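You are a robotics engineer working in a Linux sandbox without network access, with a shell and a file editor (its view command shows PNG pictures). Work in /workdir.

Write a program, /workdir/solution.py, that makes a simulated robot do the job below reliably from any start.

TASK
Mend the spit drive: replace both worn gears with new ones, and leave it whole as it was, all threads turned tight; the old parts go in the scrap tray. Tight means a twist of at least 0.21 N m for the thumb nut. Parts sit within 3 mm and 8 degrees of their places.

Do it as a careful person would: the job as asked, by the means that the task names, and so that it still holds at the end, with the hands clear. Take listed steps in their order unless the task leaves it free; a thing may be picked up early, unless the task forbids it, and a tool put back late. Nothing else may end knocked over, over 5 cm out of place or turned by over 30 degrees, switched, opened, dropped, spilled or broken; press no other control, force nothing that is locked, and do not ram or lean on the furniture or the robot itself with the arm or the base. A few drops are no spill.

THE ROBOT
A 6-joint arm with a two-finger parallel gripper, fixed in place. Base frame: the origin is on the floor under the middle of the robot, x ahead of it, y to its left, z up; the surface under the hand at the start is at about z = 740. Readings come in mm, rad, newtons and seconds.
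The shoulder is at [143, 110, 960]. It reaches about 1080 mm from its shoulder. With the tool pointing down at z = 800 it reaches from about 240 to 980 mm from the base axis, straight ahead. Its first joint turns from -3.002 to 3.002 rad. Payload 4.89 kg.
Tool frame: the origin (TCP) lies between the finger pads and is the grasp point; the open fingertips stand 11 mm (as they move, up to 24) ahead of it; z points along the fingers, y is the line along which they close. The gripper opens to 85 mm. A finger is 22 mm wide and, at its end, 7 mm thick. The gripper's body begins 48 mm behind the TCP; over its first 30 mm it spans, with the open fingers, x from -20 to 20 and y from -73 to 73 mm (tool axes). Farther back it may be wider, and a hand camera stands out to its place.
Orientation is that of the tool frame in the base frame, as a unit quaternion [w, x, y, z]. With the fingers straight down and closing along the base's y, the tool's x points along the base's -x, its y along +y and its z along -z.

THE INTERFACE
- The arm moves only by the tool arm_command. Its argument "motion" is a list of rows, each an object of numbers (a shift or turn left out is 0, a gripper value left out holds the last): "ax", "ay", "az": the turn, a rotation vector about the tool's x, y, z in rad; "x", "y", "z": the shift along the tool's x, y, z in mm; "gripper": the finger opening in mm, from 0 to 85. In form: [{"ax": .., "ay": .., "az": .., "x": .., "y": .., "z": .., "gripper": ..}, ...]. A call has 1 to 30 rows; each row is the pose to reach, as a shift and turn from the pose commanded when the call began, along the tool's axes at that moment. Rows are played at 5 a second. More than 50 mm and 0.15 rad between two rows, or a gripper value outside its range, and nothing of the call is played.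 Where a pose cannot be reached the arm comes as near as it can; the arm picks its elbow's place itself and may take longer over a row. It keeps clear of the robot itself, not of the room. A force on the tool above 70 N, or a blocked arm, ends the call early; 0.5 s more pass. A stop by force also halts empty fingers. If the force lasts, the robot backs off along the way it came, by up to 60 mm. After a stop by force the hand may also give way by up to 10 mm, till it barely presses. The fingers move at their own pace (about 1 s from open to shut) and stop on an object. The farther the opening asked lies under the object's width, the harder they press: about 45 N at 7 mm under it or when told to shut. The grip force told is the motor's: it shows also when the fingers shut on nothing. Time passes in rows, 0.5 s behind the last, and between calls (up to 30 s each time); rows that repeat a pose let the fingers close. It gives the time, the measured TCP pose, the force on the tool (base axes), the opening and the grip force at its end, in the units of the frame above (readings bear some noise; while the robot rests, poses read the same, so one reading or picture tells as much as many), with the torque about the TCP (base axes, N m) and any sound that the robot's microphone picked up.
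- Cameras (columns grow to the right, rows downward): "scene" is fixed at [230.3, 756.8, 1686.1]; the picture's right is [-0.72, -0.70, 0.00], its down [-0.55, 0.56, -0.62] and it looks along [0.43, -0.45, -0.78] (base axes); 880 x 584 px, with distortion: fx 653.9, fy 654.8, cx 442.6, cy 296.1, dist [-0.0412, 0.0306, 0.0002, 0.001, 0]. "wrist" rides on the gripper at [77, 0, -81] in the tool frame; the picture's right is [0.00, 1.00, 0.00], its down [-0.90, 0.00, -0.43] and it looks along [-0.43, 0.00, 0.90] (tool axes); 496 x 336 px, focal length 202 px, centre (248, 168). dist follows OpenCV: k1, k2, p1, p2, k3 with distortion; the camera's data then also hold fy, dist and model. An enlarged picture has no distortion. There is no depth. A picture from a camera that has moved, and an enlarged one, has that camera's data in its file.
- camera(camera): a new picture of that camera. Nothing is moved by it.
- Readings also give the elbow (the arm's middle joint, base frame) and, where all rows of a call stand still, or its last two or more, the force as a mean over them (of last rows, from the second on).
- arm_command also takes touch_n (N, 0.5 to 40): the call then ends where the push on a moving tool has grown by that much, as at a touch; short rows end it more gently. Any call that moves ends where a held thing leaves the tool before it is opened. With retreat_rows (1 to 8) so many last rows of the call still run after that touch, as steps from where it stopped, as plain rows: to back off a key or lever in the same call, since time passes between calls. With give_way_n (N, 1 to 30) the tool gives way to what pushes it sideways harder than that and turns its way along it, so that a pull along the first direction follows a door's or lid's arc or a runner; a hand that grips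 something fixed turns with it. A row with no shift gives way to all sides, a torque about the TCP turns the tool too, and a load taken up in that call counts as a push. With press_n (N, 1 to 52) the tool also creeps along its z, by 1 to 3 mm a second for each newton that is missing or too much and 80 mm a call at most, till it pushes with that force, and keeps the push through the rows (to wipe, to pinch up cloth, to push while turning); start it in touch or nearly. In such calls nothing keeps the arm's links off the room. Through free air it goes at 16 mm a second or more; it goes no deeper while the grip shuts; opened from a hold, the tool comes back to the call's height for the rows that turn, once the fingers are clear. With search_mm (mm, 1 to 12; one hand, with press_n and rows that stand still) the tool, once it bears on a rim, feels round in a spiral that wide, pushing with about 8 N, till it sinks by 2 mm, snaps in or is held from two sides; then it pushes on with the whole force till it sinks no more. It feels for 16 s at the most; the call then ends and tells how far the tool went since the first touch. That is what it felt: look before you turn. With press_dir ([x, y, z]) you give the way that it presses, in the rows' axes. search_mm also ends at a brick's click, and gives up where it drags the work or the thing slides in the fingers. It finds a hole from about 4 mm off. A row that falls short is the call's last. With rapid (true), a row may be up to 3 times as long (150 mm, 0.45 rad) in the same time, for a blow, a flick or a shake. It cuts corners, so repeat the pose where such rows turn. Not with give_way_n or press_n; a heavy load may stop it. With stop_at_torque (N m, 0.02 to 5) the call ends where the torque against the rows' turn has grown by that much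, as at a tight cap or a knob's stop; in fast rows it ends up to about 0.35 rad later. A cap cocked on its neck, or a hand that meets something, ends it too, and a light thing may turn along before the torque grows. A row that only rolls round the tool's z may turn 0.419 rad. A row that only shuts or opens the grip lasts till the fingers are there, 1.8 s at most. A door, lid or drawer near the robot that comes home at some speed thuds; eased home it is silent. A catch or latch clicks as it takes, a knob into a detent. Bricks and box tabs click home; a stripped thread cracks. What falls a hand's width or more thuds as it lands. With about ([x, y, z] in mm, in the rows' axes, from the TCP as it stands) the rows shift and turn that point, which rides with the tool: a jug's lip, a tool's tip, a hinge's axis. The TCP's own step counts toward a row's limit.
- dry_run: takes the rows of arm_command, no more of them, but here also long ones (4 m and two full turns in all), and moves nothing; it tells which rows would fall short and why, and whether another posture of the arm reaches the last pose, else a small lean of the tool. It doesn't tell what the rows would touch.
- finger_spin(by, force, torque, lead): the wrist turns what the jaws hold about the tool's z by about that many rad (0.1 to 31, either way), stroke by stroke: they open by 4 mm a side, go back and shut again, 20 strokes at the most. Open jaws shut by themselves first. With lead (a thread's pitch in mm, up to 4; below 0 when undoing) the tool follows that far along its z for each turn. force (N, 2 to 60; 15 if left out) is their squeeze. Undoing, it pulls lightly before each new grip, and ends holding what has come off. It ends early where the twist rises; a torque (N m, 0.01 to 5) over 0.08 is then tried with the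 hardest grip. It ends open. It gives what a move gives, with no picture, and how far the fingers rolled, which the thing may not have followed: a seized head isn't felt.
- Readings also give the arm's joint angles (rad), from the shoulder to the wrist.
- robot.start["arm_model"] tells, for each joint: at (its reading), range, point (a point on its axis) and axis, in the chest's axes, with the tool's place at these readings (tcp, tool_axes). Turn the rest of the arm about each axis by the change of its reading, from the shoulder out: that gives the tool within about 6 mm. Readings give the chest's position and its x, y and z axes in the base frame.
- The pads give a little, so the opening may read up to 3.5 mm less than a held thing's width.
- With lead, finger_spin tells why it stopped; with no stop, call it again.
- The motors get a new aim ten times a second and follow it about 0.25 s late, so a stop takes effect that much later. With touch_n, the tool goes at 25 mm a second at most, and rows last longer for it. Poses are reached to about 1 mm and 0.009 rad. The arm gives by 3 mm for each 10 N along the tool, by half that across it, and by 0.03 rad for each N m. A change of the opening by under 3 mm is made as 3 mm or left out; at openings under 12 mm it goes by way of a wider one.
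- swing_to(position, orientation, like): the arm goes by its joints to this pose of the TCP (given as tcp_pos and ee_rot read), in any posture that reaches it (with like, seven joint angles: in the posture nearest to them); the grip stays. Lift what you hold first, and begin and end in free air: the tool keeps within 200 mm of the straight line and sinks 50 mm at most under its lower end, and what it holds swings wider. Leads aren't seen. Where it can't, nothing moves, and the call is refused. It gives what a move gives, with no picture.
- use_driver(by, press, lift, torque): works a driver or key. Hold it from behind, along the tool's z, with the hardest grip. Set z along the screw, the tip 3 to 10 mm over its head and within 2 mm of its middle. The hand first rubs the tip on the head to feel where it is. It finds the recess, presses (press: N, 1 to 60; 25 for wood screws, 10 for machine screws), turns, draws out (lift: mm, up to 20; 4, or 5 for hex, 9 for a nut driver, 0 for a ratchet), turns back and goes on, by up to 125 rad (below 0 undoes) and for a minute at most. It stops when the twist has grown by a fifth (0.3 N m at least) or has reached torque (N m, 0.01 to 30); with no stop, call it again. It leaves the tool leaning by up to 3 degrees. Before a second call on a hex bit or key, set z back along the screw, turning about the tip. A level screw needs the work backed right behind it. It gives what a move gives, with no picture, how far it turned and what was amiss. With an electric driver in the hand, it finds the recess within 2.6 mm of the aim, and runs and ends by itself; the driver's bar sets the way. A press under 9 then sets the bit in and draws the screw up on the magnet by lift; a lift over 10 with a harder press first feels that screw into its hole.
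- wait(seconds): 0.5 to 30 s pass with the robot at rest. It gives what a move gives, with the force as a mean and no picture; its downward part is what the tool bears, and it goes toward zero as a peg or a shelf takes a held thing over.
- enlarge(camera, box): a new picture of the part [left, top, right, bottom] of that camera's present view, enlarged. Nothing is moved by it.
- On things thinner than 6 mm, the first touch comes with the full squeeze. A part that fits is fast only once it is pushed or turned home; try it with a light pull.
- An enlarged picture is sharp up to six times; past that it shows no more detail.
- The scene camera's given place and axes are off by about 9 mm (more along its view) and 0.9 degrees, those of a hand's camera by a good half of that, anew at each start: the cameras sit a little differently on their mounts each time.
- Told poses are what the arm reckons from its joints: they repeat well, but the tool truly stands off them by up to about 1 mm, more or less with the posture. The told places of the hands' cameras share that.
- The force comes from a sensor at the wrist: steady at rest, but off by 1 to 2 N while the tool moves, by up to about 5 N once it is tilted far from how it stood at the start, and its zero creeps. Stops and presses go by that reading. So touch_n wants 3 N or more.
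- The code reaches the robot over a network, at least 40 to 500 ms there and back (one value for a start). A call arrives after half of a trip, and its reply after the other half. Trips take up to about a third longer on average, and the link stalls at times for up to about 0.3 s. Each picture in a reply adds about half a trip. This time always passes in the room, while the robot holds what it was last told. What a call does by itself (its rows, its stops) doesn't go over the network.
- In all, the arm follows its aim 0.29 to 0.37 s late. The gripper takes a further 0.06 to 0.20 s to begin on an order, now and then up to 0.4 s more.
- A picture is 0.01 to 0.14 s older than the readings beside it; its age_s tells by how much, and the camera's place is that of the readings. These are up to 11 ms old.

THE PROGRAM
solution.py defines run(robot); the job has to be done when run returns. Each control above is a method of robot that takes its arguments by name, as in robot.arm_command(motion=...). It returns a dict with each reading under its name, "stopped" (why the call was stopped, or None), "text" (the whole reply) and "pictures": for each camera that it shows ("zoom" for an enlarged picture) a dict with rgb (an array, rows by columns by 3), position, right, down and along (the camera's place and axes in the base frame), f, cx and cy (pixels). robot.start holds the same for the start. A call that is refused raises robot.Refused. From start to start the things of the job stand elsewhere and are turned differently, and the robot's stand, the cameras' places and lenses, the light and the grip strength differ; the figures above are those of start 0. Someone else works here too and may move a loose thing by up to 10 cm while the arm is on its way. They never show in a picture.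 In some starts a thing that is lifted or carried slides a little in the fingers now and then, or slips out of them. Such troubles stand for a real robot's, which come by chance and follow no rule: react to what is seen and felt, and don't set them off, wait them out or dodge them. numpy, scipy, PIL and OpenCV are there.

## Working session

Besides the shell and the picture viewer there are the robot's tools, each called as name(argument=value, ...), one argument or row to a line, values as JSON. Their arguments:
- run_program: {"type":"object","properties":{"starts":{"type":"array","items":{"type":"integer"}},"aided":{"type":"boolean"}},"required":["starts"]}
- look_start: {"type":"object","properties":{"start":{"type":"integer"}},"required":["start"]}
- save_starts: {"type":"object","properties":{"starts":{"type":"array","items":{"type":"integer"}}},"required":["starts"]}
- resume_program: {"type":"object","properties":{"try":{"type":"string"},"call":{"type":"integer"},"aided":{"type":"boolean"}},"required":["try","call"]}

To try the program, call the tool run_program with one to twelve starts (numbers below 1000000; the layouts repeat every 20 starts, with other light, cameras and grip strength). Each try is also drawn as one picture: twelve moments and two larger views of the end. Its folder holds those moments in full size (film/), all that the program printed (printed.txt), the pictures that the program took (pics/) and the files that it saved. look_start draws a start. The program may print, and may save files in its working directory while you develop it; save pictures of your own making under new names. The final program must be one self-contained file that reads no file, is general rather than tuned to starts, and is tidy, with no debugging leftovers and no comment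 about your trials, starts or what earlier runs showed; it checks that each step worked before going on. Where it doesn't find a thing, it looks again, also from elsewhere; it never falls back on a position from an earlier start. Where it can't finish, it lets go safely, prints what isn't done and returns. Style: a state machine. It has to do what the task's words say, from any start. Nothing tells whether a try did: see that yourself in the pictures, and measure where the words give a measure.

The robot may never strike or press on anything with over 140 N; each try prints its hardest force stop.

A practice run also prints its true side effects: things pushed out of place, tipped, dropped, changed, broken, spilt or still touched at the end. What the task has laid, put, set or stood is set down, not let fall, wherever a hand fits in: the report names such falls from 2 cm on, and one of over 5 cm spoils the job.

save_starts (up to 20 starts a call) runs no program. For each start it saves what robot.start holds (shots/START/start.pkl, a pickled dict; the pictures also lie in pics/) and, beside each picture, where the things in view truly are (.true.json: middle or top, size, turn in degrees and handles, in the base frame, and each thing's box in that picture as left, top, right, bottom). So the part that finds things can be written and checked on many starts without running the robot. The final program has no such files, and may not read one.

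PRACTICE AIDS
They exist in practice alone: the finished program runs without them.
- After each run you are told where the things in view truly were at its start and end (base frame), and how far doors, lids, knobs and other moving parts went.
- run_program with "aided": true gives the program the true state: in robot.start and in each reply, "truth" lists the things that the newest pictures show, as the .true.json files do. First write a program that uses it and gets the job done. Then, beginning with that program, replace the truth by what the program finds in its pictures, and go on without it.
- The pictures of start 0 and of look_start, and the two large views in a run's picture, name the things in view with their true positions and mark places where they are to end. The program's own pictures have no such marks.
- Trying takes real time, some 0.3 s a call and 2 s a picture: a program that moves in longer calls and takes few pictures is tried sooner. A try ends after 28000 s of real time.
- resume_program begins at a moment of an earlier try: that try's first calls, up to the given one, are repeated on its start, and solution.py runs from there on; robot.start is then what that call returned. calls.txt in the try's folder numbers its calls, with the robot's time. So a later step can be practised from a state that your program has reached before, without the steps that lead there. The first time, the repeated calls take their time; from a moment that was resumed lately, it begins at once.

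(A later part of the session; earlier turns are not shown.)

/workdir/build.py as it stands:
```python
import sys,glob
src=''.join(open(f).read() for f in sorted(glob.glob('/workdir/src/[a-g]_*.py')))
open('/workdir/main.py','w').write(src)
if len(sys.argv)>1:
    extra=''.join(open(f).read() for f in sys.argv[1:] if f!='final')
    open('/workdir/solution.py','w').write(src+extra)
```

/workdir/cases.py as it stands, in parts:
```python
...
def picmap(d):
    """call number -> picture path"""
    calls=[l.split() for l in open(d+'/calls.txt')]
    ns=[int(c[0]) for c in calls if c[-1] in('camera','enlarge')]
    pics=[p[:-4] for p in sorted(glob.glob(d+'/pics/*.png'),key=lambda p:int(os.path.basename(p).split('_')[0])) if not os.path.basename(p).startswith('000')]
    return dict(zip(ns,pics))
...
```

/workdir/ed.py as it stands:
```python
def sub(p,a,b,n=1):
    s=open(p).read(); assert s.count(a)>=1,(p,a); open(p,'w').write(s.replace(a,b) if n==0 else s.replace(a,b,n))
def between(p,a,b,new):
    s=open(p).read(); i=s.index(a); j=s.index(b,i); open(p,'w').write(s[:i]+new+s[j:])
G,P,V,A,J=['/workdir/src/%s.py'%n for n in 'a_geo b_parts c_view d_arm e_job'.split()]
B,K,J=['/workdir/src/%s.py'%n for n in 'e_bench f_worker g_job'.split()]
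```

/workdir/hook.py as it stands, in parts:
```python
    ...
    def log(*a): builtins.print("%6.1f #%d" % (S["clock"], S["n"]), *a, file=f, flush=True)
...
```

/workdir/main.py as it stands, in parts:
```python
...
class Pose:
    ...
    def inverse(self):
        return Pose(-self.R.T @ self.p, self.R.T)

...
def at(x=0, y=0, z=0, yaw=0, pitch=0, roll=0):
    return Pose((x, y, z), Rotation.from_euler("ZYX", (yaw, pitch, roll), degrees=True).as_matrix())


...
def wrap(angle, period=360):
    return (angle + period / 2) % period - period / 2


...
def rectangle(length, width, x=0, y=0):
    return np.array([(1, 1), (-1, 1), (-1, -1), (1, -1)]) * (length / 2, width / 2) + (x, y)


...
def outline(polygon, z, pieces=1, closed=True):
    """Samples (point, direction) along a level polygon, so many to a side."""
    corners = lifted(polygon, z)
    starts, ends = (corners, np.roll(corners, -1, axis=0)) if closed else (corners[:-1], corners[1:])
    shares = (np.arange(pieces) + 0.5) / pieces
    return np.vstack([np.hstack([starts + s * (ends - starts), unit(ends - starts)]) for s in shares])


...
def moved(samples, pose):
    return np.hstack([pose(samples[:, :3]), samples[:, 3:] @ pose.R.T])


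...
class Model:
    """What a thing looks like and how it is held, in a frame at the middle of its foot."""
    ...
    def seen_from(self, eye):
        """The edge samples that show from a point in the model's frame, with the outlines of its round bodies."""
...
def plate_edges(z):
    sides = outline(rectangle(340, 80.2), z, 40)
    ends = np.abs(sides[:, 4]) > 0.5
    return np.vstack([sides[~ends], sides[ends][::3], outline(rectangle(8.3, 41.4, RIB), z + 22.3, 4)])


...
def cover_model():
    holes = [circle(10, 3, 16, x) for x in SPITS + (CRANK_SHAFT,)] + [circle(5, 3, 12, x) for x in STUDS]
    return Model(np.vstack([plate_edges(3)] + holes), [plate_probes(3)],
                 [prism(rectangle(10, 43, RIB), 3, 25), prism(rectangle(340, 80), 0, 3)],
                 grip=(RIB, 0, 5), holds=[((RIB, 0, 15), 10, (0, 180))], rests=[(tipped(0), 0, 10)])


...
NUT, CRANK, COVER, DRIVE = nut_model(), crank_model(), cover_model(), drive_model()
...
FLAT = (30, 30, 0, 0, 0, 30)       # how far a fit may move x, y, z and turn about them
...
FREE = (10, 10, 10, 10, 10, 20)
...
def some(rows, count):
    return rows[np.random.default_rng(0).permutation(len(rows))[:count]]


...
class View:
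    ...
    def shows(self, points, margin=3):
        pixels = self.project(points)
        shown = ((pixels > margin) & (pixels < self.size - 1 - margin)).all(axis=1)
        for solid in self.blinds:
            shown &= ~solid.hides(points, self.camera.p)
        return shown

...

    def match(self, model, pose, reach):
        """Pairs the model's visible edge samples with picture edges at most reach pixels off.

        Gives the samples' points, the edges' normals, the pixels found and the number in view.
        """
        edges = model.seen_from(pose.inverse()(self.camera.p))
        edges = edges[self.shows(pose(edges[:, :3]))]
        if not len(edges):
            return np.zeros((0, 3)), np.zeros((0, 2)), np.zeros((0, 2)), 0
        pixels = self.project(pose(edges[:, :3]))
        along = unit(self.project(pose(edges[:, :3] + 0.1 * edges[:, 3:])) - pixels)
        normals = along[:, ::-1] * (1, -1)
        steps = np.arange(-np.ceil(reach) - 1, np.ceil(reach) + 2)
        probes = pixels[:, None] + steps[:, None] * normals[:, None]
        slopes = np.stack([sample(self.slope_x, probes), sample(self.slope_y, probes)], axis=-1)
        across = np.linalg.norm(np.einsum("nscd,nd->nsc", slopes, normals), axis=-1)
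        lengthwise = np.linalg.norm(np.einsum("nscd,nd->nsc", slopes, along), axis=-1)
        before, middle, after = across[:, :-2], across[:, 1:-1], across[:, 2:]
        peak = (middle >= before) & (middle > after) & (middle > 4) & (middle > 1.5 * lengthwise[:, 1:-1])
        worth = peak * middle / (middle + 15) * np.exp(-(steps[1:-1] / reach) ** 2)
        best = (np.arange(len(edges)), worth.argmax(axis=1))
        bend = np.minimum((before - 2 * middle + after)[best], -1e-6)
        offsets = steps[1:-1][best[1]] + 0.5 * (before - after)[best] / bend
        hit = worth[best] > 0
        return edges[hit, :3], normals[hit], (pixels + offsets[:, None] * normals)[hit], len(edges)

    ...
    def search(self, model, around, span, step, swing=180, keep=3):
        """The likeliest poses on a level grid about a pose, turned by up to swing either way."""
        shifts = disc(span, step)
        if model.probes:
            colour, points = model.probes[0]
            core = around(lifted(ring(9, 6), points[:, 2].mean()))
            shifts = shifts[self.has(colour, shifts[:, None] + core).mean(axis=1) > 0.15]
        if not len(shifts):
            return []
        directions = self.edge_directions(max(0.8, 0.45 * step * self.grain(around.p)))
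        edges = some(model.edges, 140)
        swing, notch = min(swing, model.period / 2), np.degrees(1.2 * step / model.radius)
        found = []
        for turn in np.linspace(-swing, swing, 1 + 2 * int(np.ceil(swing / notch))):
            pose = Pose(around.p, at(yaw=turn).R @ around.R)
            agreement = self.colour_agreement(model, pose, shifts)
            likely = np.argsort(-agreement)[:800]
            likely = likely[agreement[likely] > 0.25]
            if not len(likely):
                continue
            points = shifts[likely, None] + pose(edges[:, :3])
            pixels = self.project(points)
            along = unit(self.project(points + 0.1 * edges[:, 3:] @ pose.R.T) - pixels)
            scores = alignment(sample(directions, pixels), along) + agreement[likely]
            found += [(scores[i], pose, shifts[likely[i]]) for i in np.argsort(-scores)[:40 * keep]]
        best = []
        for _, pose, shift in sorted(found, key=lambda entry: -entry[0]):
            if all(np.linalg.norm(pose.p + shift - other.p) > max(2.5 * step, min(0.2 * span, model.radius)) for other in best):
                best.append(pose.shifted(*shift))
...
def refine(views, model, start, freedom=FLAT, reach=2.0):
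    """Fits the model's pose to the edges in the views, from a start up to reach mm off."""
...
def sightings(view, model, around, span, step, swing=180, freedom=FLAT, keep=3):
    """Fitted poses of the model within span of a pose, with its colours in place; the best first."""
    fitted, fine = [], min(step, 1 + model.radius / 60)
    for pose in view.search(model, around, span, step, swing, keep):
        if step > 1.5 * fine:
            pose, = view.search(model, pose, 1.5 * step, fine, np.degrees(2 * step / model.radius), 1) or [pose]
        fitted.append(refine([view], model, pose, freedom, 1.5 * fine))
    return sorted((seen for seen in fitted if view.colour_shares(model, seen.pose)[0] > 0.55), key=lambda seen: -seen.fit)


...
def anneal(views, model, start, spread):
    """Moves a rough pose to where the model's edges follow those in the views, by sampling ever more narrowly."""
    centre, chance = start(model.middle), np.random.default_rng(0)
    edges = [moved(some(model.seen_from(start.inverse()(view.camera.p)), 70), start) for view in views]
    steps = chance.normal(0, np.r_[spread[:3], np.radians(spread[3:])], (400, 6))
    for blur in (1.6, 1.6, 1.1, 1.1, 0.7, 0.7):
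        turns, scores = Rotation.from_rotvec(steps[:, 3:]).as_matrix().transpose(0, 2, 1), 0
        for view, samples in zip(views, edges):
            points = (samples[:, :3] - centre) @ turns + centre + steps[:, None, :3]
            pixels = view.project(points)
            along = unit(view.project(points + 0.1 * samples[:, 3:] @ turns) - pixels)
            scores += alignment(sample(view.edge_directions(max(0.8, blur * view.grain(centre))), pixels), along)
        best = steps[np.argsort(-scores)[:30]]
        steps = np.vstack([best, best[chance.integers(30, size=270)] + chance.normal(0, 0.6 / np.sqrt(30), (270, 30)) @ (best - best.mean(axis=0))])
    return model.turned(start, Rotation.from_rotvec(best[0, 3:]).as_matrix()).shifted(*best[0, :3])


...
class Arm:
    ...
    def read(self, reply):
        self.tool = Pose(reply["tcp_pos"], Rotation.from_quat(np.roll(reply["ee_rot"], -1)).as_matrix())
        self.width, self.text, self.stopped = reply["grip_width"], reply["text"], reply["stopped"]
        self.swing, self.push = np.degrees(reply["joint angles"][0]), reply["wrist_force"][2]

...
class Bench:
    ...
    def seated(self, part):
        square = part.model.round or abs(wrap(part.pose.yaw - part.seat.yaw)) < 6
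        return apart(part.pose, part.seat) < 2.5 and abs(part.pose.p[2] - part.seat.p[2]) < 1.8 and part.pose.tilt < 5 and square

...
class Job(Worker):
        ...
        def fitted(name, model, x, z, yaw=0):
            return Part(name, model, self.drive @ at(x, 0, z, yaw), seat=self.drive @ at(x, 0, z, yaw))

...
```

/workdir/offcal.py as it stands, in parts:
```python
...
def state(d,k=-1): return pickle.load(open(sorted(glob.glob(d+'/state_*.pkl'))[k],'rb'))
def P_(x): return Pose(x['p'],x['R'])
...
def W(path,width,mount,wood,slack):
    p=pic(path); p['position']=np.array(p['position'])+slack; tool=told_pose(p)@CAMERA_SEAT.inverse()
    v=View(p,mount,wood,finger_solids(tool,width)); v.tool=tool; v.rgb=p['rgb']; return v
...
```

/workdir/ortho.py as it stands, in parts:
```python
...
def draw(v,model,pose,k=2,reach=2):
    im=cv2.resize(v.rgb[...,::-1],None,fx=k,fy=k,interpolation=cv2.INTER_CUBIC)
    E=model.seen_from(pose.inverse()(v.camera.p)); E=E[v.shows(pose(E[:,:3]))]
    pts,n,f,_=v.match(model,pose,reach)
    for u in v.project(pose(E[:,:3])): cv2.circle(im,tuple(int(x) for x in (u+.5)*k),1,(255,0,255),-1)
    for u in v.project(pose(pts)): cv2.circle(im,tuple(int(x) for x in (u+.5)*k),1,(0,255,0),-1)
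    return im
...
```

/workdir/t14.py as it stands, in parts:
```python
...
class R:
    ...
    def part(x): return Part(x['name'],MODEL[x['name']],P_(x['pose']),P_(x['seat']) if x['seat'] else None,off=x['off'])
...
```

```bash
cd /workdir && for s in 16 18 0 8 13; do echo == $s; grep -h "INSPECT\|fits\|SIGHT_HELD\|PRINT\|EXAMINE\|HUNT" runs/021_start$s/log.txt | awk '/fits/{f=$0; sub(/.*fits/,"",f); next} {print substr($0,1,150) f; f=""}' | grep "cover\|crank\|PRINT" ; done
```

```text
== 16
  64.8 #18 INSPECT crank -> True [105.6  -1.5  47.7] y14.4 t1.7 | true [110.7 -23.4  47.7] y15.1 t0.0 tilt 2 cpu 0.2 [(0.45, 0.57), (0.18, 0.6)]
  74.9 #25 PRINT Setback while trying to pull the crank: the held part slipped out
  78.0 #27 HUNT crank
  94.1 #33 EXAMINE crank -> at [  -6.7 -128.    10. ] True [  -3.8 -127.    12.9] y-37.3 t90.5 | true [   2.  -160.7   -3.3] y-30.9 t0.0 tilt 90 cpu 1
 120.5 #49 HUNT crank
 137.8 #55 EXAMINE crank -> at [ -58.6 -233.4   10. ] True [ -60.8 -229.9    3.2] y15.1 t16.0 | true [ -52.8 -257.8  -11.3] y15.1 t0.0 tilt 16 cpu 12.
 144.2 #57 INSPECT crank -> True [ -60.8 -230.     3.4] y15.4 t16.6 | true [ -52.8 -257.8  -11.3] y15.1 t0.0 tilt 16 cpu 0.2 [(0.71, 0.62), (0.21, 0.59)]
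 145.7 #59 INSPECT crank -> True [ -60.8 -229.9    3.5] y15.3 t16.7 | true [ -52.8 -257.8  -11.3] y15.1 t0.0 tilt 16 cpu 0.2 [(0.65, 0.61), (0.21, 0.56)]
 342.6 #129 INSPECT cover -> True [ 0.  -0.3 34. ] y0.0 t0.0 | true [-0.4  0.3 34.7] y0.1 t0.0 tilt 0 cpu 0.1 [(0.7, 0.94), (0.38, 0.9)]
 465.6 #202 INSPECT cover -> True [ 160.9 -168.5   -3. ] y0.1 t0.0 | true [ 160.  -169.4    0.7] y0.1 t0.0 tilt 0 cpu 0.1 [(0.52, 0.95), (0.23, 0.95)]
 476.3 #208 PRINT Setback while trying to put the cover back: the cover has shifted in the fingers [(0.47, 0.68), (0.4, 0.67)]
 490.4 #218 INSPECT cover -> True [  40.7 -170.2   -3. ] y0.2 t0.0 | true [  40.  -171.6    0.7] y0.1 t0.0 tilt 0 cpu 0.1 [(0.46, 0.94), (0.25, 0.89)]
 499.6 #224 SIGHT_HELD cover -> [ 1.1 -0.4 83.1] y-0.8 t1.2 rel [ 0.8 20.4 29.5] | true [-0.4 -0.7 84.7] y0.1 t0.0 tilt 0 cpu 0.1 [(0.5, 0.68), (0.44, 0.67)]
 508.2 #229 INSPECT cover 6 -> True [-0.3 -0.2 34. ] y0.2 t0.6 | true [-0.4  0.3 34.7] y0.1 t0.0 tilt 0 cpu 0.1 [(0.71, 0.95)]
 735.7 #307 INSPECT crank -> True [ -60.9 -229.7    3.5] y15.2 t16.9 | true [ -52.8 -257.8  -11.3] y15.1 t0.0 tilt 16 cpu 0.2 [(0.68, 0.62), (0.16, 0.59)]
 745.4 #313 SIGHT_HELD crank -> [105.5   0.2  86. ] y13.9 t0.7 rel [-0.4  0.1 26.5] | true [110.7 -21.4  86.7] y14.1 t0.0 tilt 1 cpu 0.1 [(0.67, 0.55), (0.14, 0.51)]
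 765.4 #325 INSPECT crank 6 -> True [105.2  -0.4  47.3] y15.2 t1.0 | true [110.7 -22.4  47.7] y15.1 t0.0 tilt 1 cpu 0.1 [(0.47, 0.61), (0.22, 0.6)]
 772.6 #330 PRINT The spit drive is mended.
== 18
  82.3 #24 INSPECT crank -> True [105.6  -1.7  47.6] y14.6 t1.8 | true [110.9 -24.2  47.6] y15.0 t0.0 tilt 2 cpu 0.2 [(0.51, 0.6), (0.19, 0.62)]
 305.3 #104 INSPECT cover -> True [-0.1 -0.3 34. ] y-0.0 t0.0 | true [-0.1 -0.2 34.6] y0.0 t0.0 tilt 0 cpu 0.1 [(0.73, 0.96), (0.38, 0.91)]
 434.5 #175 INSPECT cover -> True [  -0.3 -128.6   -3. ] y0.2 t0.0 | true [  -0.1 -130.2    0.6] y0.0 t0.0 tilt 0 cpu 0.1 [(0.47, 0.96), (0.24, 0.9)]
 445.3 #181 SIGHT_HELD cover -> [-0.2 -0.4 83. ] y-0.1 t1.3 rel [ 0.8 20.5 29.3] | true [-1.1 -1.2 84.6] y0.0 t0.0 tilt 0 cpu 0.1 [(0.58, 0.73), (0.49, 0.73)]
 454.6 #186 INSPECT cover 6 -> True [-0.5 -0.2 34.2] y-0.0 t0.4 | true [-0.1 -0.2 34.6] y0.0 t0.0 tilt 0 cpu 0.1 [(0.73, 0.96)]
 699.1 #264 INSPECT crank -> True [ 219.3 -150.3    3. ] y15.1 t15.7 | true [ 226.9 -178.1  -11.4] y15.0 t0.0 tilt 16 cpu 0.2 [(0.74, 0.58), (0.45, 0.6)]
 708.9 #270 SIGHT_HELD crank -> [104.3   0.4  85.5] y14.7 t0.3 rel [-0.1  0.2 26.8] | true [109.9 -21.2  86.6] y14.0 t0.0 tilt 0 cpu 0.1 [(0.62, 0.58), (0.12, 0.6)]
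 728.9 #281 INSPECT crank 6 -> True [105.4  -1.   46. ] y15.2 t1.3 | true [110.9 -24.2  46.6] y15.0 t0.0 tilt 2 cpu 0.1 [(0.51, 0.58), (0.22, 0.58)]
 728.9 #281 PRINT Setback while trying to push the crank home: the crank does not sit in its place
 733.1 #285 INSPECT crank -> True [105.1  -0.4  44.3] y15.1 t1.9 | true [110.9 -24.2  46.6] y15.0 t0.0 tilt 2 cpu 0.2 [(0.52, 0.61), (0.18, 0.58)]
 750.7 #296 INSPECT crank 6 -> True [105.4  -1.1  46.8] y15.5 t1.3 | true [110.9 -24.2  46.6] y15.0 t0.0 tilt 2 cpu 0.1 [(0.47, 0.6), (0.25, 0.62)]
 758.9 #301 PRINT The spit drive is mended.
== 0
  67.9 #19 INSPECT crank -> True [105.6  -1.5  47.5] y14.8 t1.9 | true [111.1 -23.6  47.7] y15.0 t0.0 tilt 2 cpu 0.2 [(0.49, 0.62), (0.23, 0.62)]
 286.6 #99 INSPECT cover -> True [-0.3 -0.1 34. ] y0.0 t0.0 | true [ 0.   0.4 34.7] y0.0 t0.0 tilt 0 cpu 0.1 [(0.73, 0.93), (0.39, 0.88)]
 432.4 #181 INSPECT cover -> True [   0.4 -128.9   -3. ] y0.2 t0.0 | true [   0.1 -129.6    0.7] y0.0 t0.0 tilt 0 cpu 0.1 [(0.48, 0.94), (0.23, 0.88)]
 442.7 #187 SIGHT_HELD cover -> [ 0.4 -2.  83.3] y-0.1 t0.9 rel [ 2.1 20.9 28.3] | true [ 0.  -1.6 83.7] y0.0 t0.0 tilt 0 cpu 0.1 [(0.71, 0.65), (0.4, 0.66)]
 451.9 #192 INSPECT cover 6 -> True [-0.7  0.7 33.9] y-0.0 t0.6 | true [ 0.   1.4 34.7] y0.0 t0.0 tilt 0 cpu 0.1 [(0.74, 0.93)]
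 683.4 #270 INSPECT crank -> True [ 219.9 -150.4    2.8] y15.6 t15.6 | true [ 228.1 -177.6  -11.3] y15.0 t0.0 tilt 16 cpu 0.2 [(0.74, 0.64), (0.29, 0.62)]
 693.1 #276 SIGHT_HELD crank -> [104.1  -0.   86.1] y17.0 t0.7 rel [-0.4  0.5 26.9] | true [111.1 -21.6  86.7] y16.0 t0.0 tilt 0 cpu 0.1 [(0.69, 0.52), (0.24, 0.52)]
 715.3 #289 INSPECT crank 6 -> True [104.9  -0.6  47.3] y15.7 t1.2 | true [112.1 -22.6  47.7] y15.0 t0.0 tilt 2 cpu 0.1 [(0.51, 0.64), (0.3, 0.64)]
 723.3 #294 PRINT The spit drive is mended.
== 8
  70.6 #18 INSPECT crank -> False [105.   0.  48.] y16.9 t0.0 | true [111.3 -24.   47.7] y15.0 t0.0 tilt 2 cpu 0.2 [(0.44, 0.58), (0.26, 0.6)]
  70.6 #18 HUNT crank
  89.7 #24 EXAMINE crank -> at [168.2 -18.8  63.1] False [105.   0.  48.] y16.9 t0.0 | true [111.3 -24.   47.7] y15.0 t0.0 tilt 2 cpu 13.1
 111.4 #28 EXAMINE crank -> at [104.2  -0.7  66.2] True [105.3  -0.2  48.3] y14.7 t3.0 | true [111.3 -24.   47.7] y15.0 t0.0 tilt 2 cpu 13.9
 118.4 #30 INSPECT crank -> True [105.1  -0.8  48.5] y15.3 t2.7 | true [111.3 -24.   47.7] y15.0 t0.0 tilt 2 cpu 0.2 [(0.69, 0.58), (0.2, 0.6)]
 350.0 #110 INSPECT cover -> True [ 0.2 -0.5 34. ] y-0.0 t0.0 | true [ 0.3  0.  34.7] y-0.0 t0.0 tilt 0 cpu 0.1 [(0.73, 0.95), (0.4, 0.89)]
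 491.1 #181 INSPECT cover -> True [   0.7 -127.6   -3. ] y0.0 t0.0 | true [   0.2 -129.     0.7] y-0.0 t0.0 tilt 0 cpu 0.1 [(0.52, 0.95), (0.13, 0.94)]
 502.5 #187 SIGHT_HELD cover -> [ 0.5 -2.  82.7] y-0.1 t1.0 rel [ 2.  20.8 28.3] | true [ 0.3 -1.  83.7] y-0.0 t0.0 tilt 0 cpu 0.1 [(0.62, 0.73), (0.47, 0.72)]
 512.8 #192 INSPECT cover 6 -> True [-0.2  0.3 34.2] y-0.0 t0.8 | true [ 0.3  1.  34.7] y-0.0 t0.0 tilt 0 cpu 0.1 [(0.73, 0.95)]
 765.7 #270 INSPECT crank -> True [ 219.9 -150.2    3.5] y15.6 t16.5 | true [ 228.2 -178.   -11.3] y15.0 t0.0 tilt 16 cpu 0.2 [(0.67, 0.58), (0.26, 0.57)]
 776.6 #276 SIGHT_HELD crank -> [104.6   0.3  86. ] y15.1 t0.7 rel [-0.6  0.1 27. ] | true [111.3 -22.   85.7] y15.0 t0.0 tilt 1 cpu 0.1 [(0.61, 0.57), (0.12, 0.59)]
 799.8 #288 INSPECT crank 6 -> True [105.3  -0.9  48.1] y17.8 t0.9 | true [112.3 -22.   47.7] y18.0 t0.0 tilt 1 cpu 0.1 [(0.48, 0.62), (0.2, 0.63)]
 809.0 #293 PRINT The spit drive is mended.
== 13
  72.4 #18 INSPECT crank -> True [105.7  -1.6  47.6] y14.2 t1.7 | true [110.9 -23.6  48.1] y15.0 t0.0 tilt 2 cpu 0.2 [(0.49, 0.61), (0.18, 0.58)]
 310.2 #98 INSPECT cover -> True [-0.  -0.1 34. ] y-0.0 t0.0 | true [-0.1  0.4 35.1] y0.0 t0.0 tilt 0 cpu 0.1 [(0.72, 0.95), (0.37, 0.89)]
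 486.0 #182 INSPECT cover -> True [   2.1 -188.1   -3. ] y-0.2 t0.0 | true [   0.  -189.6    1.1] y0.0 t0.0 tilt 0 cpu 0.1 [(0.46, 0.96), (0.25, 0.94)]
 497.2 #188 SIGHT_HELD cover -> [ 0.2 -1.6 84.3] y0.3 t1.0 rel [ 1.6 20.4 28.2] | true [-0.1 -1.6 85.1] y0.0 t0.0 tilt 0 cpu 0.1 [(0.68, 0.67), (0.48, 0.67)]
 507.8 #193 INSPECT cover 6 -> True [-0.6  0.1 34.3] y0.1 t0.3 | true [-1.1  0.4 35.1] y0.0 t0.0 tilt 0 cpu 0.1 [(0.75, 0.95)]
 761.4 #271 INSPECT crank -> True [ 220.7 -150.5    3.3] y15.2 t15.6 | true [ 228.  -177.5  -10.9] y15.0 t0.0 tilt 16 cpu 0.1 [(0.73, 0.58), (0.25, 0.58)]
 772.9 #277 PRINT Setback while trying to push the crank home: the crank has shifted in the fingers [(0.13, 0.63), (0.11, 0.6)]
 790.8 #287 INSPECT crank -> True [ 99.7 -89.9   3.4] y15.2 t16.2 | true [ 107.  -117.6  -10.9] y15.0 t0.0 tilt 16 cpu 0.2 [(0.63, 0.62), (0.12, 0.6)]
 802.7 #293 PRINT Setback while trying to push the crank home: the crank has shifted in the fingers [(0.32, 0.55), (0.11, 0.6)]
 820.4 #303 INSPECT crank -> True [ 99.5 -88.9   3.8] y13.7 t16.8 | true [ 107.  -117.6  -10.9] y14.0 t0.0 tilt 16 cpu 0.1 [(0.65, 0.62), (0.41, 0.56)]
 832.1 #309 SIGHT_HELD crank -> [105.6   0.5  85.7] y14.2 t0.4 rel [-0.3 -0.2 26.7] | true [110.9 -21.6  86.1] y15.0 t0.0 tilt 1 cpu 0.1 [(0.66, 0.55), (0.14, 0.55)]
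 858.3 #322 INSPECT crank 6 -> False [105.   0.  48.] y14.2 t0.0 | true [109.9 -22.6  48.1] y14.0 t0.0 tilt 1 cpu 0.1 [(0.42, 0.62), (0.18, 0.62)]
 858.3 #322 PRINT Setback while trying to push the crank home: the crank does not sit in its place
 862.2 #324 HUNT crank
 879.6 #330 EXAMINE crank -> at [166.5 -19.9  62.7] False [105.   0.  48.] y14.2 t0.0 | true [109.9 -22.6  48.1] y14.0 t0.0 tilt 1 cpu 11.6
 899.6 #334 EXAMINE crank -> at [105.7  -2.1  66.3] True [104.8  -0.5  47.9] y14.7 t1.3 | true [109.9 -22.6  48.1] y14.0 t0.0 tilt 1 cpu 11.1
 906.2 #336 INSPECT crank -> True [104.7  -1.1  48.6] y14.6 t1.0 | true [109.9 -22.6  48.1] y14.0 t0.0 tilt 1 cpu 0.2 [(0.72, 0.61), (0.51, 0.59)]
 908.6 #338 INSPECT crank -> False [104.7  -1.1  48.6] y14.6 t1.0 | true [109.9 -22.6  48.1] y14.0 t0.0 tilt 1 cpu 0.1 [(0.41, 0.6), (0.2, 0.61)]
 908.6 #338 HUNT crank
 926.7 #344 EXAMINE crank -> at [166.8 -17.9  62.5] False [104.7  -1.1  48.6] y14.6 t1.0 | true [109.9 -22.6  48.1] y14.0 t0.0 tilt 1 cpu 10.9
 948.2 #348 EXAMINE crank -> at [106.   -0.1  66.1] True [104.8  -0.5  47.6] y12.7 t2.0 | true [109.9 -22.6  48.1] y14.0 t0.0 tilt 1 cpu 13.2
 954.8 #350 INSPECT crank -> True [104.9  -0.5  48.1] y14.0 t1.3 | true [109.9 -22.6  48.1] y14.0 t0.0 tilt 1 cpu 0.2 [(0.65, 0.62), (0.26, 0.58)]
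 975.2 #361 INSPECT crank 6 -> True [104.6  -0.   46.5] y13.3 t1.1 | true [109.9 -22.6  48.1] y14.0 t0.0 tilt 1 cpu 0.1 [(0.46, 0.62), (0.2, 0.62)]
 985.5 #366 PRINT The spit drive is mended.
```

```bash
cd /workdir && cat > t15.py <<'EOF'
from cases import *
import sys
def view_at(d,n,width):
    S=state(d); e=S['eyes']; 
    return W(picmap(d)[n],width,P_(e['mounts']['wrist']),e['woods']['wrist'],e['slack']),P_(S['job']['drive'])
if __name__=='__main__':
    ims=[]
    for s,n,w,p in [(13,18,38,(105,0,48,15)),(13,322,38,(105,0,48,14)),(13,277,24,(105,0,86,15)),(13,293,24,(105,0,86,15)),(13,309,24,(105,0,86,15)),(8,18,38,(105,0,48,15))]:
        v,dr=view_at('runs/021_start%d'%s,n,w)
        r=sightings(v,CRANK,dr@at(*p),6,1,15,FREE,2); P=r[0].pose if r else dr@at(*p)
        print(s,n,[(round(x.fit,2),pf(dr.inverse()@x.pose)) for x in r])
        ims.append(cv2.resize(draw(v,CRANK,P,2),None,fx=.75,fy=.75,interpolation=cv2.INTER_AREA))
    cv2.imwrite('m.png',np.vstack([np.hstack(ims[i:i+2]) for i in (0,2,4)]))
EOF
python3 t15.py
```

```text
13 18 [(np.float64(0.51), '[105.   -1.7  47.9] y15.1 t0.7'), (np.float64(0.22), '[105.5   1.4  51.4] y12.2 t0.8')]
13 322 [(np.float64(0.7), '[104.8  -1.   48.4] y14.4 t1.0'), (np.float64(0.41), '[103.8  -1.2  47.8] y14.6 t3.3')]
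13 277 [(np.float64(0.11), '[101.9   5.1  84.6] y0.6 t3.6'), (np.float64(0.1), '[104.7   7.3  83.1] y9.8 t0.7')]
13 293 [(np.float64(0.12), '[103.6   7.3  84.6] y-0.8 t0.4'), (np.float64(0.1), '[106.3   8.   86.2] y21.1 t3.5')]
13 309 [(np.float64(0.14), '[105.7   8.6  80.4] y6.0 t2.3'), (np.float64(0.13), '[104.    4.2  86.3] y0.3 t0.3')]
8 18 [(np.float64(0.52), '[105.8  -1.1  46.9] y14.5 t1.4'), (np.float64(0.28), '[105.3   2.1  48.9] y14.9 t2.3')]
```

View /workdir/m.png

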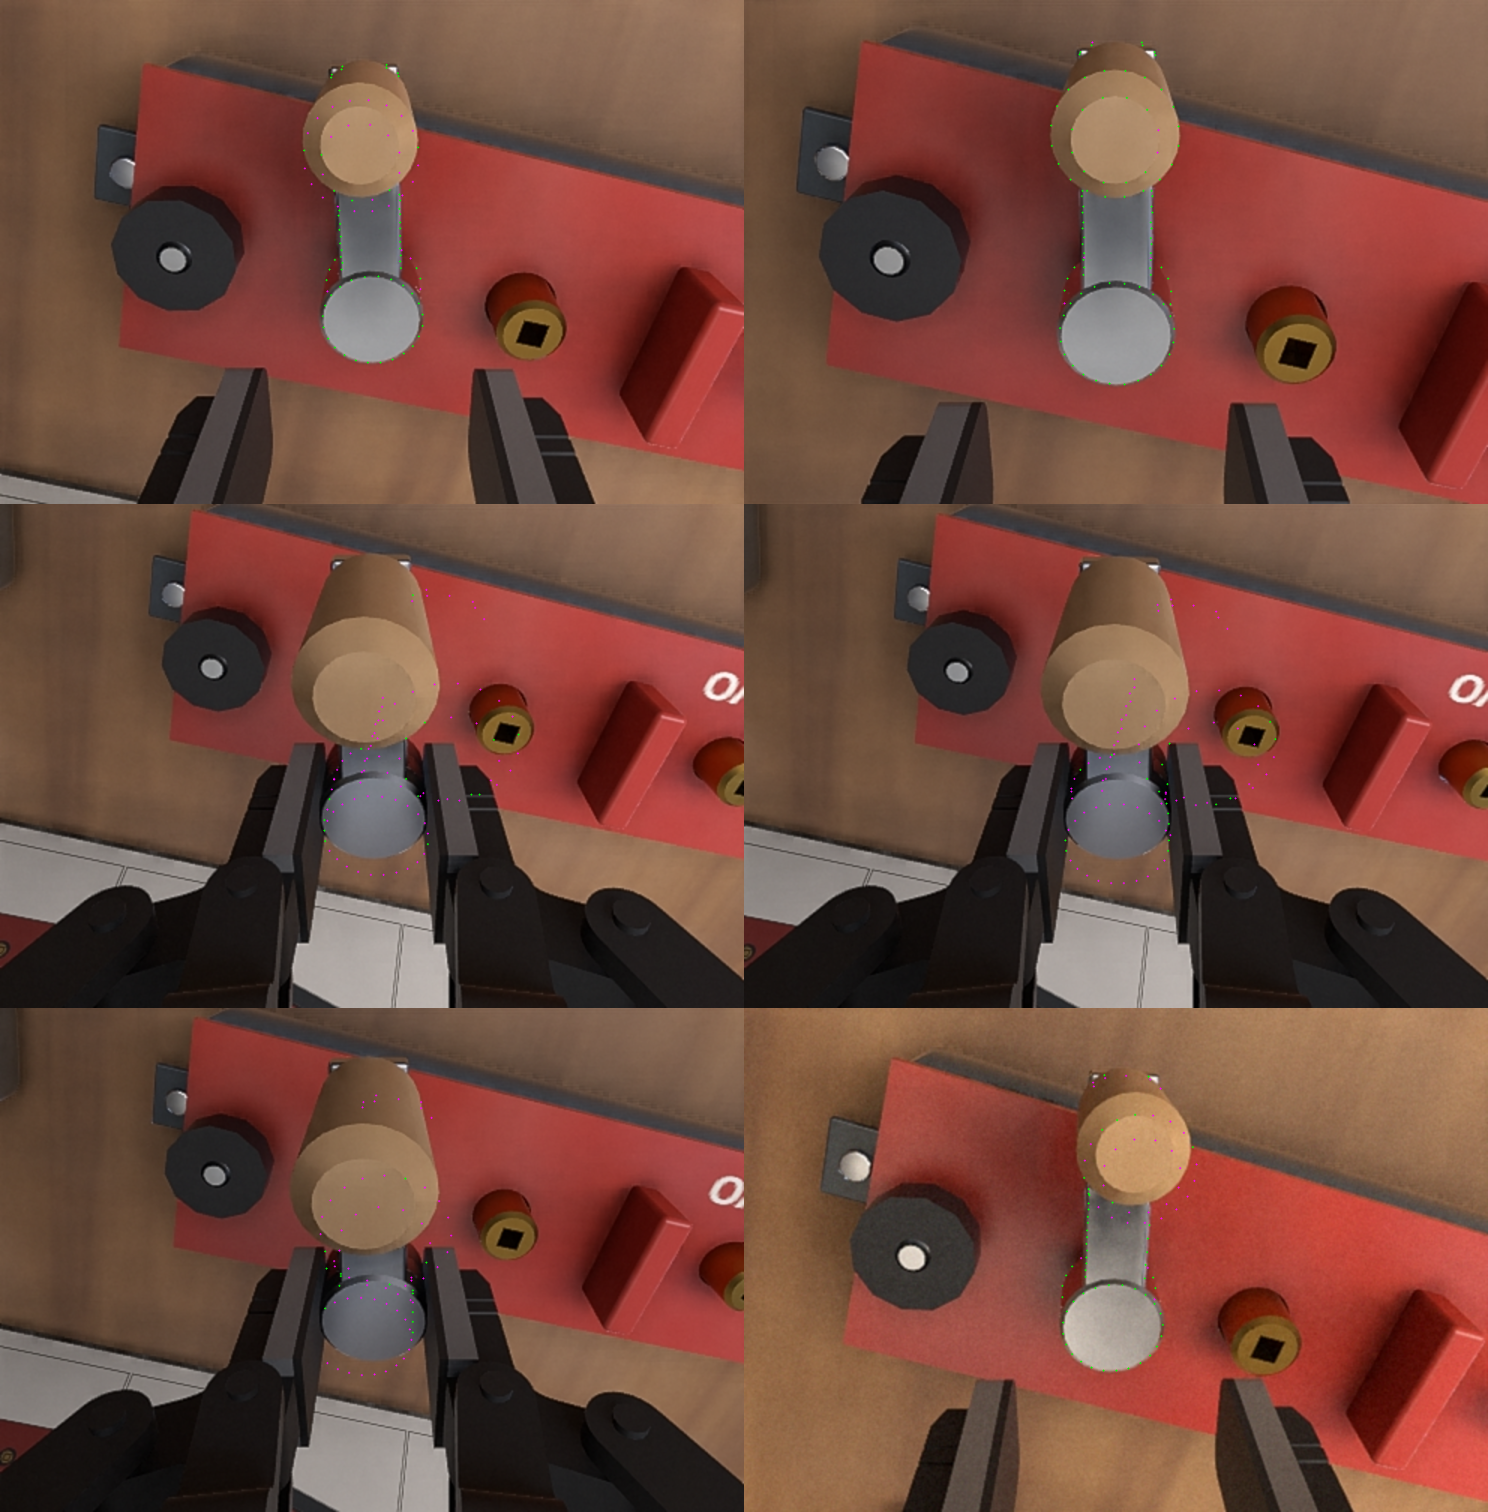

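```bash
cd /workdir && python3 - <<'EOF'
from ed import *
sub(V,'''    def match(self, model, pose, reach):''','''    def visible(self, model, pose):
        """The model's edge samples that the picture has to show at a pose."""
        edges = model.seen_from(pose.inverse()(self.camera.p))
        return edges[self.shows(pose(edges[:, :3]))]

    def match(self, model, pose, reach):''')
sub(V,'''        edges = model.seen_from(pose.inverse()(self.camera.p))
        edges = edges[self.shows(pose(edges[:, :3]))]
        if not len(edges):''','''        edges = self.visible(model, pose)
        if not len(edges):''')
sub(V,'''        edges = some(model.edges, 140)
''','')
sub(V,'''            if not len(likely):
                continue
            points = shifts[likely, None]''','''            edges = some(self.visible(model, pose) if span < 30 else model.edges, 140)
            if not len(likely) or not len(edges):
                continue
            points = shifts[likely, None]''')
sub(V,'''    edges = [moved(some(model.seen_from(start.inverse()(view.camera.p)), 70), start) for view in views]
''','''    edges = [moved(some(view.visible(model, start), 140 // len(views)), start) for view in views]
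    if not all(map(len, edges)):
        return start
''')
sub(V,'''        fitted.append(refine([view], model, pose, freedom, 1.5 * fine))
''','''        starts = [pose, anneal([view], model, pose, (1, 1, freedom[2] / 10, 2, 2, 2))] if freedom[3] else [pose]
        fitted.append(max((refine([view], model, start, freedom, 1.5 * fine) for start in starts), key=lambda seen: seen.fit))
''')
sub(P,'''    return Model(np.vstack([plate_edges(3)] + holes),''','''    return Model(np.vstack([plate_edges(3), outline(rectangle(340, 80.2), 0, 2)] + holes),''')
sub(B,"abs(part.pose.p[2] - part.seat.p[2]) < 1.8","part.pose.p[2] < part.seat.p[2] + 1.8")
EOF
python3 build.py && cat > t16.py <<'EOF'
from t15 import *
import time
def insp(runs,name):
    for d in sorted(sum((glob.glob('runs/%s_start*'%r) for r in runs),[])):
        L=open(d+'/log.txt').read().split('\n')
        for i,l in enumerate(L):
            m=re.search(r'#(\d+) (INSPECT|SIGHT_HELD) %s( \d+)? -> (True |False )?\[(.*?)\] y(\S+) t(\S+) .*\| true \[(.*?)\] y(\S+) t\S+ tilt (\d+)'%name,l)
            if m:
                w=float(re.search(r' w (\S+)',[x for x in L[:i] if '   . ' in x][-1])[1])
                yield dict(dir=d,n=int(m[1]),held=m[2]!='INSPECT',span=int(m[3] or 12),p=vec(m[5]),yaw=float(m[6]),t=float(m[7]),true=vec(m[8]),tyaw=float(m[9]),tilt=int(m[10]),w=w,old=re.search(r'fits \[\((\S+),',L[i-1]+' fits [(0,')[1])
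if __name__=='__main__':
  for c in insp(['021'],'crank'):
    v,dr=view_at(c['dir'],c['n'],c['w']); t=time.time()
    if c['tilt']>10: start,fr=dr@at(*c['p'][:2],3.3,15,roll=16),(30,30,1,4,4,30)
    elif c['held']: start,fr=dr@at(105,0,86,15),FREE
    else: start,fr=dr@at(105,0,48,15),(30,30,1,4,4,30) if c['n']<40 else (10,10,10,5,5,30)
    r=sightings(v,CRANK,start,*((4,1,15) if c['held'] else (c['span'],1.6,25)),fr,2)
    P=dr.inverse()@r[0].pose; T=at(*c['true'],c['tyaw'])((0,22.5,0))
    print(c['dir'][-2:],c['n'],'held'*c['held'],'old',c['old'],'new %.2f'%r[0].fit,pf(P),'| true',T,c['tyaw'],c['tilt'],'%.1f'%(time.time()-t))
EOF
python3 t16.py
```

```text
t0 19  old 0.49 new 0.64 [104.8  -0.5  49.1] y14.7 t2.9 | true [105.3  -1.9  47.7] 15.0 2 0.5
t0 270  old 0.74 new 0.73 [ 220.  -150.6    2.8] y15.5 t15.5 | true [ 222.3 -155.9  -11.3] 15.0 16 0.4
t0 276 held old 0.69 new 0.67 [104.7   0.3  86. ] y15.3 t0.4 | true [104.9   0.   86.7] 16.0 0 0.4
t0 289  old 0.51 new 0.65 [104.7  -1.1  48.2] y15.7 t1.2 | true [106.3  -0.9  47.7] 15.0 2 0.4
13 18  old 0.49 new 0.73 [105.3  -1.7  48.6] y13.2 t2.5 | true [105.1  -1.9  48.1] 15.0 2 0.4
13 271  old 0.73 new 0.73 [ 220.6 -150.6    3.1] y15.2 t15.4 | true [ 222.2 -155.8  -10.9] 15.0 16 0.4
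13 287  old 0.63 new 0.71 [100.1 -90.8   3.1] y14.1 t15.5 | true [101.2 -95.9 -10.9] 15.0 16 0.4
13 303  old 0.65 new 0.68 [ 99.5 -89.3   4.2] y13.7 t16.8 | true [101.6 -95.8 -10.9] 14.0 16 0.4
13 309 held old 0.66 new 0.65 [105.7   0.1  85.7] y14.2 t0.5 | true [105.1   0.1  86.1] 15.0 1 0.4
13 322  old 0.42 new 0.71 [104.7  -1.2  48.5] y14.5 t0.9 | true [104.5  -0.8  48.1] 14.0 1 0.4
13 336  old 0.72 new 0.75 [104.7  -0.8  48.2] y12.6 t2.0 | true [104.5  -0.8  48.1] 14.0 1 0.4
13 338  old 0.41 new 0.67 [104.2  -0.3  49.1] y14.5 t1.9 | true [104.5  -0.8  48.1] 14.0 1 0.4
13 350  old 0.65 new 0.68 [104.9  -0.7  48.3] y12.7 t2.0 | true [104.5  -0.8  48.1] 14.0 1 0.4
13 361  old 0.46 new 0.70 [104.6  -1.1  48.4] y14.5 t0.9 | true [104.5  -0.8  48.1] 14.0 1 0.4
16 18  old 0.45 new 0.67 [105.3  -1.4  48.5] y14.7 t2.2 | true [104.8  -1.7  47.7] 15.1 2 0.4
16 57  old 0.71 new 0.71 [ -60.8 -230.1    3.4] y15.4 t16.6 | true [ -58.7 -236.1  -11.3] 15.1 16 0.4
16 59  old 0.65 new 0.65 [ -60.8 -229.9    3.6] y15.2 t16.7 | true [ -58.7 -236.1  -11.3] 15.1 16 0.4
16 307  old 0.68 new 0.68 [ -60.9 -229.8    3.6] y15.2 t16.9 | true [ -58.7 -236.1  -11.3] 15.1 16 0.4
16 313 held old 0.67 new 0.66 [105.6   0.2  85.9] y13.9 t0.8 | true [105.2   0.4  86.7] 14.1 1 0.3
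16 325  old 0.47 new 0.72 [105.2  -0.6  48.2] y13.7 t2.2 | true [104.8  -0.7  47.7] 15.1 1 0.4
17 18  old 0.54 new 0.72 [105.9  -1.3  48.4] y14.1 t2.2 | true [105.6  -2.2  47.9] 15.0 2 0.4
18 24  old 0.51 new 0.73 [105.2  -1.8  48.6] y15.1 t1.8 | true [105.1  -2.5  47.6] 15.0 2 0.4
18 264  old 0.74 new 0.68 [ 219.2 -150.2    3.1] y15.2 t15.8 | true [ 221.1 -156.4  -11.4] 15.0 16 0.4
18 270 held old 0.62 new 0.68 [104.5   0.8  85.2] y12.6 t2.0 | true [104.5   0.6  86.6] 14.0 0 0.4
18 281  old 0.51 new 0.68 [105.1  -1.9  48.5] y15.6 t2.2 | true [105.1  -2.5  46.6] 15.0 2 0.4
18 285  old 0.52 new 0.68 [105.6  -1.8  48.2] y14.0 t2.5 | true [105.1  -2.5  46.6] 15.0 2 0.4
18 296  old 0.47 new 0.69 [105.3  -1.9  48.6] y15.4 t2.0 | true [105.1  -2.5  46.6] 15.0 2 0.3
19 18  old 0.48 new 0.71 [105.3  -2.   48.3] y15.0 t1.7 | true [104.6  -3.   47.8] 15.0 2 0.4
t3 18  old 0.47 new 0.77 [105.3  -1.4  48.4] y13.5 t2.5 | true [104.6  -1.4  48.7] 15.1 2 0.4
t8 18  old 0.44 new 0.74 [105.5  -2.   48.3] y15.2 t1.7 | true [105.5  -2.3  47.7] 15.0 2 0.5
t8 30  old 0.69 new 0.67 [105.2  -0.9  49.1] y15.3 t2.8 | true [105.5  -2.3  47.7] 15.0 2 0.5
t8 270  old 0.67 new 0.69 [ 219.8 -150.2    3.4] y15.6 t16.5 | true [ 222.4 -156.3  -11.3] 15.0 16 0.5
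t8 276 held old 0.61 new 0.63 [104.8   0.   85.4] y15.0 t0.3 | true [105.5  -0.3  85.7] 15.0 1 0.3
t8 288  old 0.48 new 0.68 [105.8  -0.8  48.4] y15.9 t2.2 | true [105.3  -0.6  47.7] 18.0 1 0.4
```

```bash
cd /workdir && cat > t17.py <<'EOF'
from t16 import *
import sys
for n in (277,293):
    v,dr=view_at('runs/021_start13',n,24); r=sightings(v,CRANK,dr@at(105,0,86,15),4,1,15,FREE,2); print(n,'%.2f'%r[0].fit,pf(dr.inverse()@r[0].pose))
for name in ('new gear','worn gear','thumb nut','cover'):
    rows={}
    for c in insp(['021'],name):
        model=MODEL[name]; v,dr=view_at(c['dir'],c['n'],c['w'])
        z=c['p'][2] if name!='cover' or c['p'][2]>0 else 0
        start=dr@at(c['p'][0]+1,c['p'][1]-1,z,c['yaw']+(2 if model.round else .5))
        fr=FREE if c['held'] else (10,10,10,5,5,30) if c['span']==6 else FLAT
        r=sightings(v,model,start,*((4,1,3 if model is COVER else 15) if c['held'] else (c['span'],1+model.radius/60,6 if model is COVER else 25)),fr,2)
        if not r: print('none',c); continue
        P=dr.inverse()@r[0].pose; e=P.p-c['true']
        rows.setdefault((name,'held' if c['held'] else 'seat' if c['span']==6 else 'tab' if z<6 else 'mnt'),[]).append([float(c['old']),r[0].fit,*e,P.tilt-c['tilt'],wrap(P.yaw-c['tyaw'],model.period)])
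    for k,a in rows.items():
        a=np.array(a); print(k,len(a),'old min %.2f new min %.2f med %.2f'%(a[:,0].min(),a[:,1].min(),np.median(a[:,1])),'err mean',a[:,2:].mean(0),'max',np.abs(a[:,2:]).max(0))
EOF
python3 t17.py; grep -c "HUNT new" runs/021*/log.txt | tr '\n' ' '
```

```text
277 0.63 [105.   -0.   85.4] y14.3 t0.5
293 0.67 [105.3   0.2  85.8] y13.3 t0.8
('new gear', 'tab') 19 old min 0.88 new min 0.88 med 0.93 err mean [ 0.2 -0.1 -0.9  0.   0. ] max [1.  1.1 1.7 0.  0.5]
('new gear', 'held') 16 old min 0.78 new min 0.81 med 0.86 err mean [ 0.3 -0.1 -0.8  0.2  0.1] max [1.1 1.1 1.9 0.6 0.4]
('new gear', 'seat') 16 old min 0.89 new min 0.89 med 0.92 err mean [ 0.2 -0.1 -0.9  0.2 -0.1] max [1.  0.7 2.  0.3 0.4]
('worn gear', 'mnt') 16 old min 0.70 new min 0.70 med 0.72 err mean [ 0.2 -0.1 -0.9  0.  -0. ] max [0.8 0.7 1.7 0.  0.1]
('worn gear', 'tab') 26 old min 0.74 new min 0.74 med 0.78 err mean [ 0.3 -0.2 -0.8  0.   0.1] max [1.2 1.2 1.7 0.  0.5]
('thumb nut', 'mnt') 16 old min 0.71 new min 0.93 med 0.97 err mean [ 0.3 -0.2 -0.9  0.  -0.1] max [0.9 0.8 1.7 0.  0.2]
('thumb nut', 'tab') 10 old min 0.91 new min 0.91 med 0.97 err mean [ 0.1 -0.4 -0.8  0.  -0.1] max [0.5 1.  1.1 0.  0.5]
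('thumb nut', 'held') 10 old min 0.83 new min 0.83 med 0.92 err mean [ 0.2 -0.2 -0.9  0.3  0.1] max [1.  0.9 1.4 0.5 0.5]
('thumb nut', 'seat') 10 old min 0.94 new min 0.94 med 0.98 err mean [ 0.1 -0.1 -1.   0.2 -0.1] max [0.7 0.4 1.3 0.4 0.6]
('cover', 'mnt') 8 old min 0.70 new min 0.70 med 0.73 err mean [ 0.1 -0.4 -0.9  0.  -0. ] max [0.7 1.  1.7 0.  0.1]
('cover', 'tab') 9 old min 0.34 new min 0.87 med 0.89 err mean [ 0.1 -0.  -0.9  0.  -0. ] max [0.8 0.8 1.7 0.  0.3]
('cover', 'held') 5 old min 0.50 new min 0.66 med 0.68 err mean [ 0.5 -0.4 -0.6  0.5 -0.1] max [0.8 0.9 1.  0.7 0.6]
('cover', 'seat') 5 old min 0.71 new min 0.72 med 0.74 err mean [-0.2 -0.5 -0.7  0.5  0. ] max [0.8 0.8 0.9 0.8 0.1]
runs/021_start0/log.txt:0 runs/021_start13/log.txt:0 runs/021_start16/log.txt:0 runs/021_start17/log.txt:0 runs/021_start18/log.txt:1 runs/021_start19/log.txt:0 runs/021_start3/log.txt:0 runs/021_start8/log.txt:0 
```

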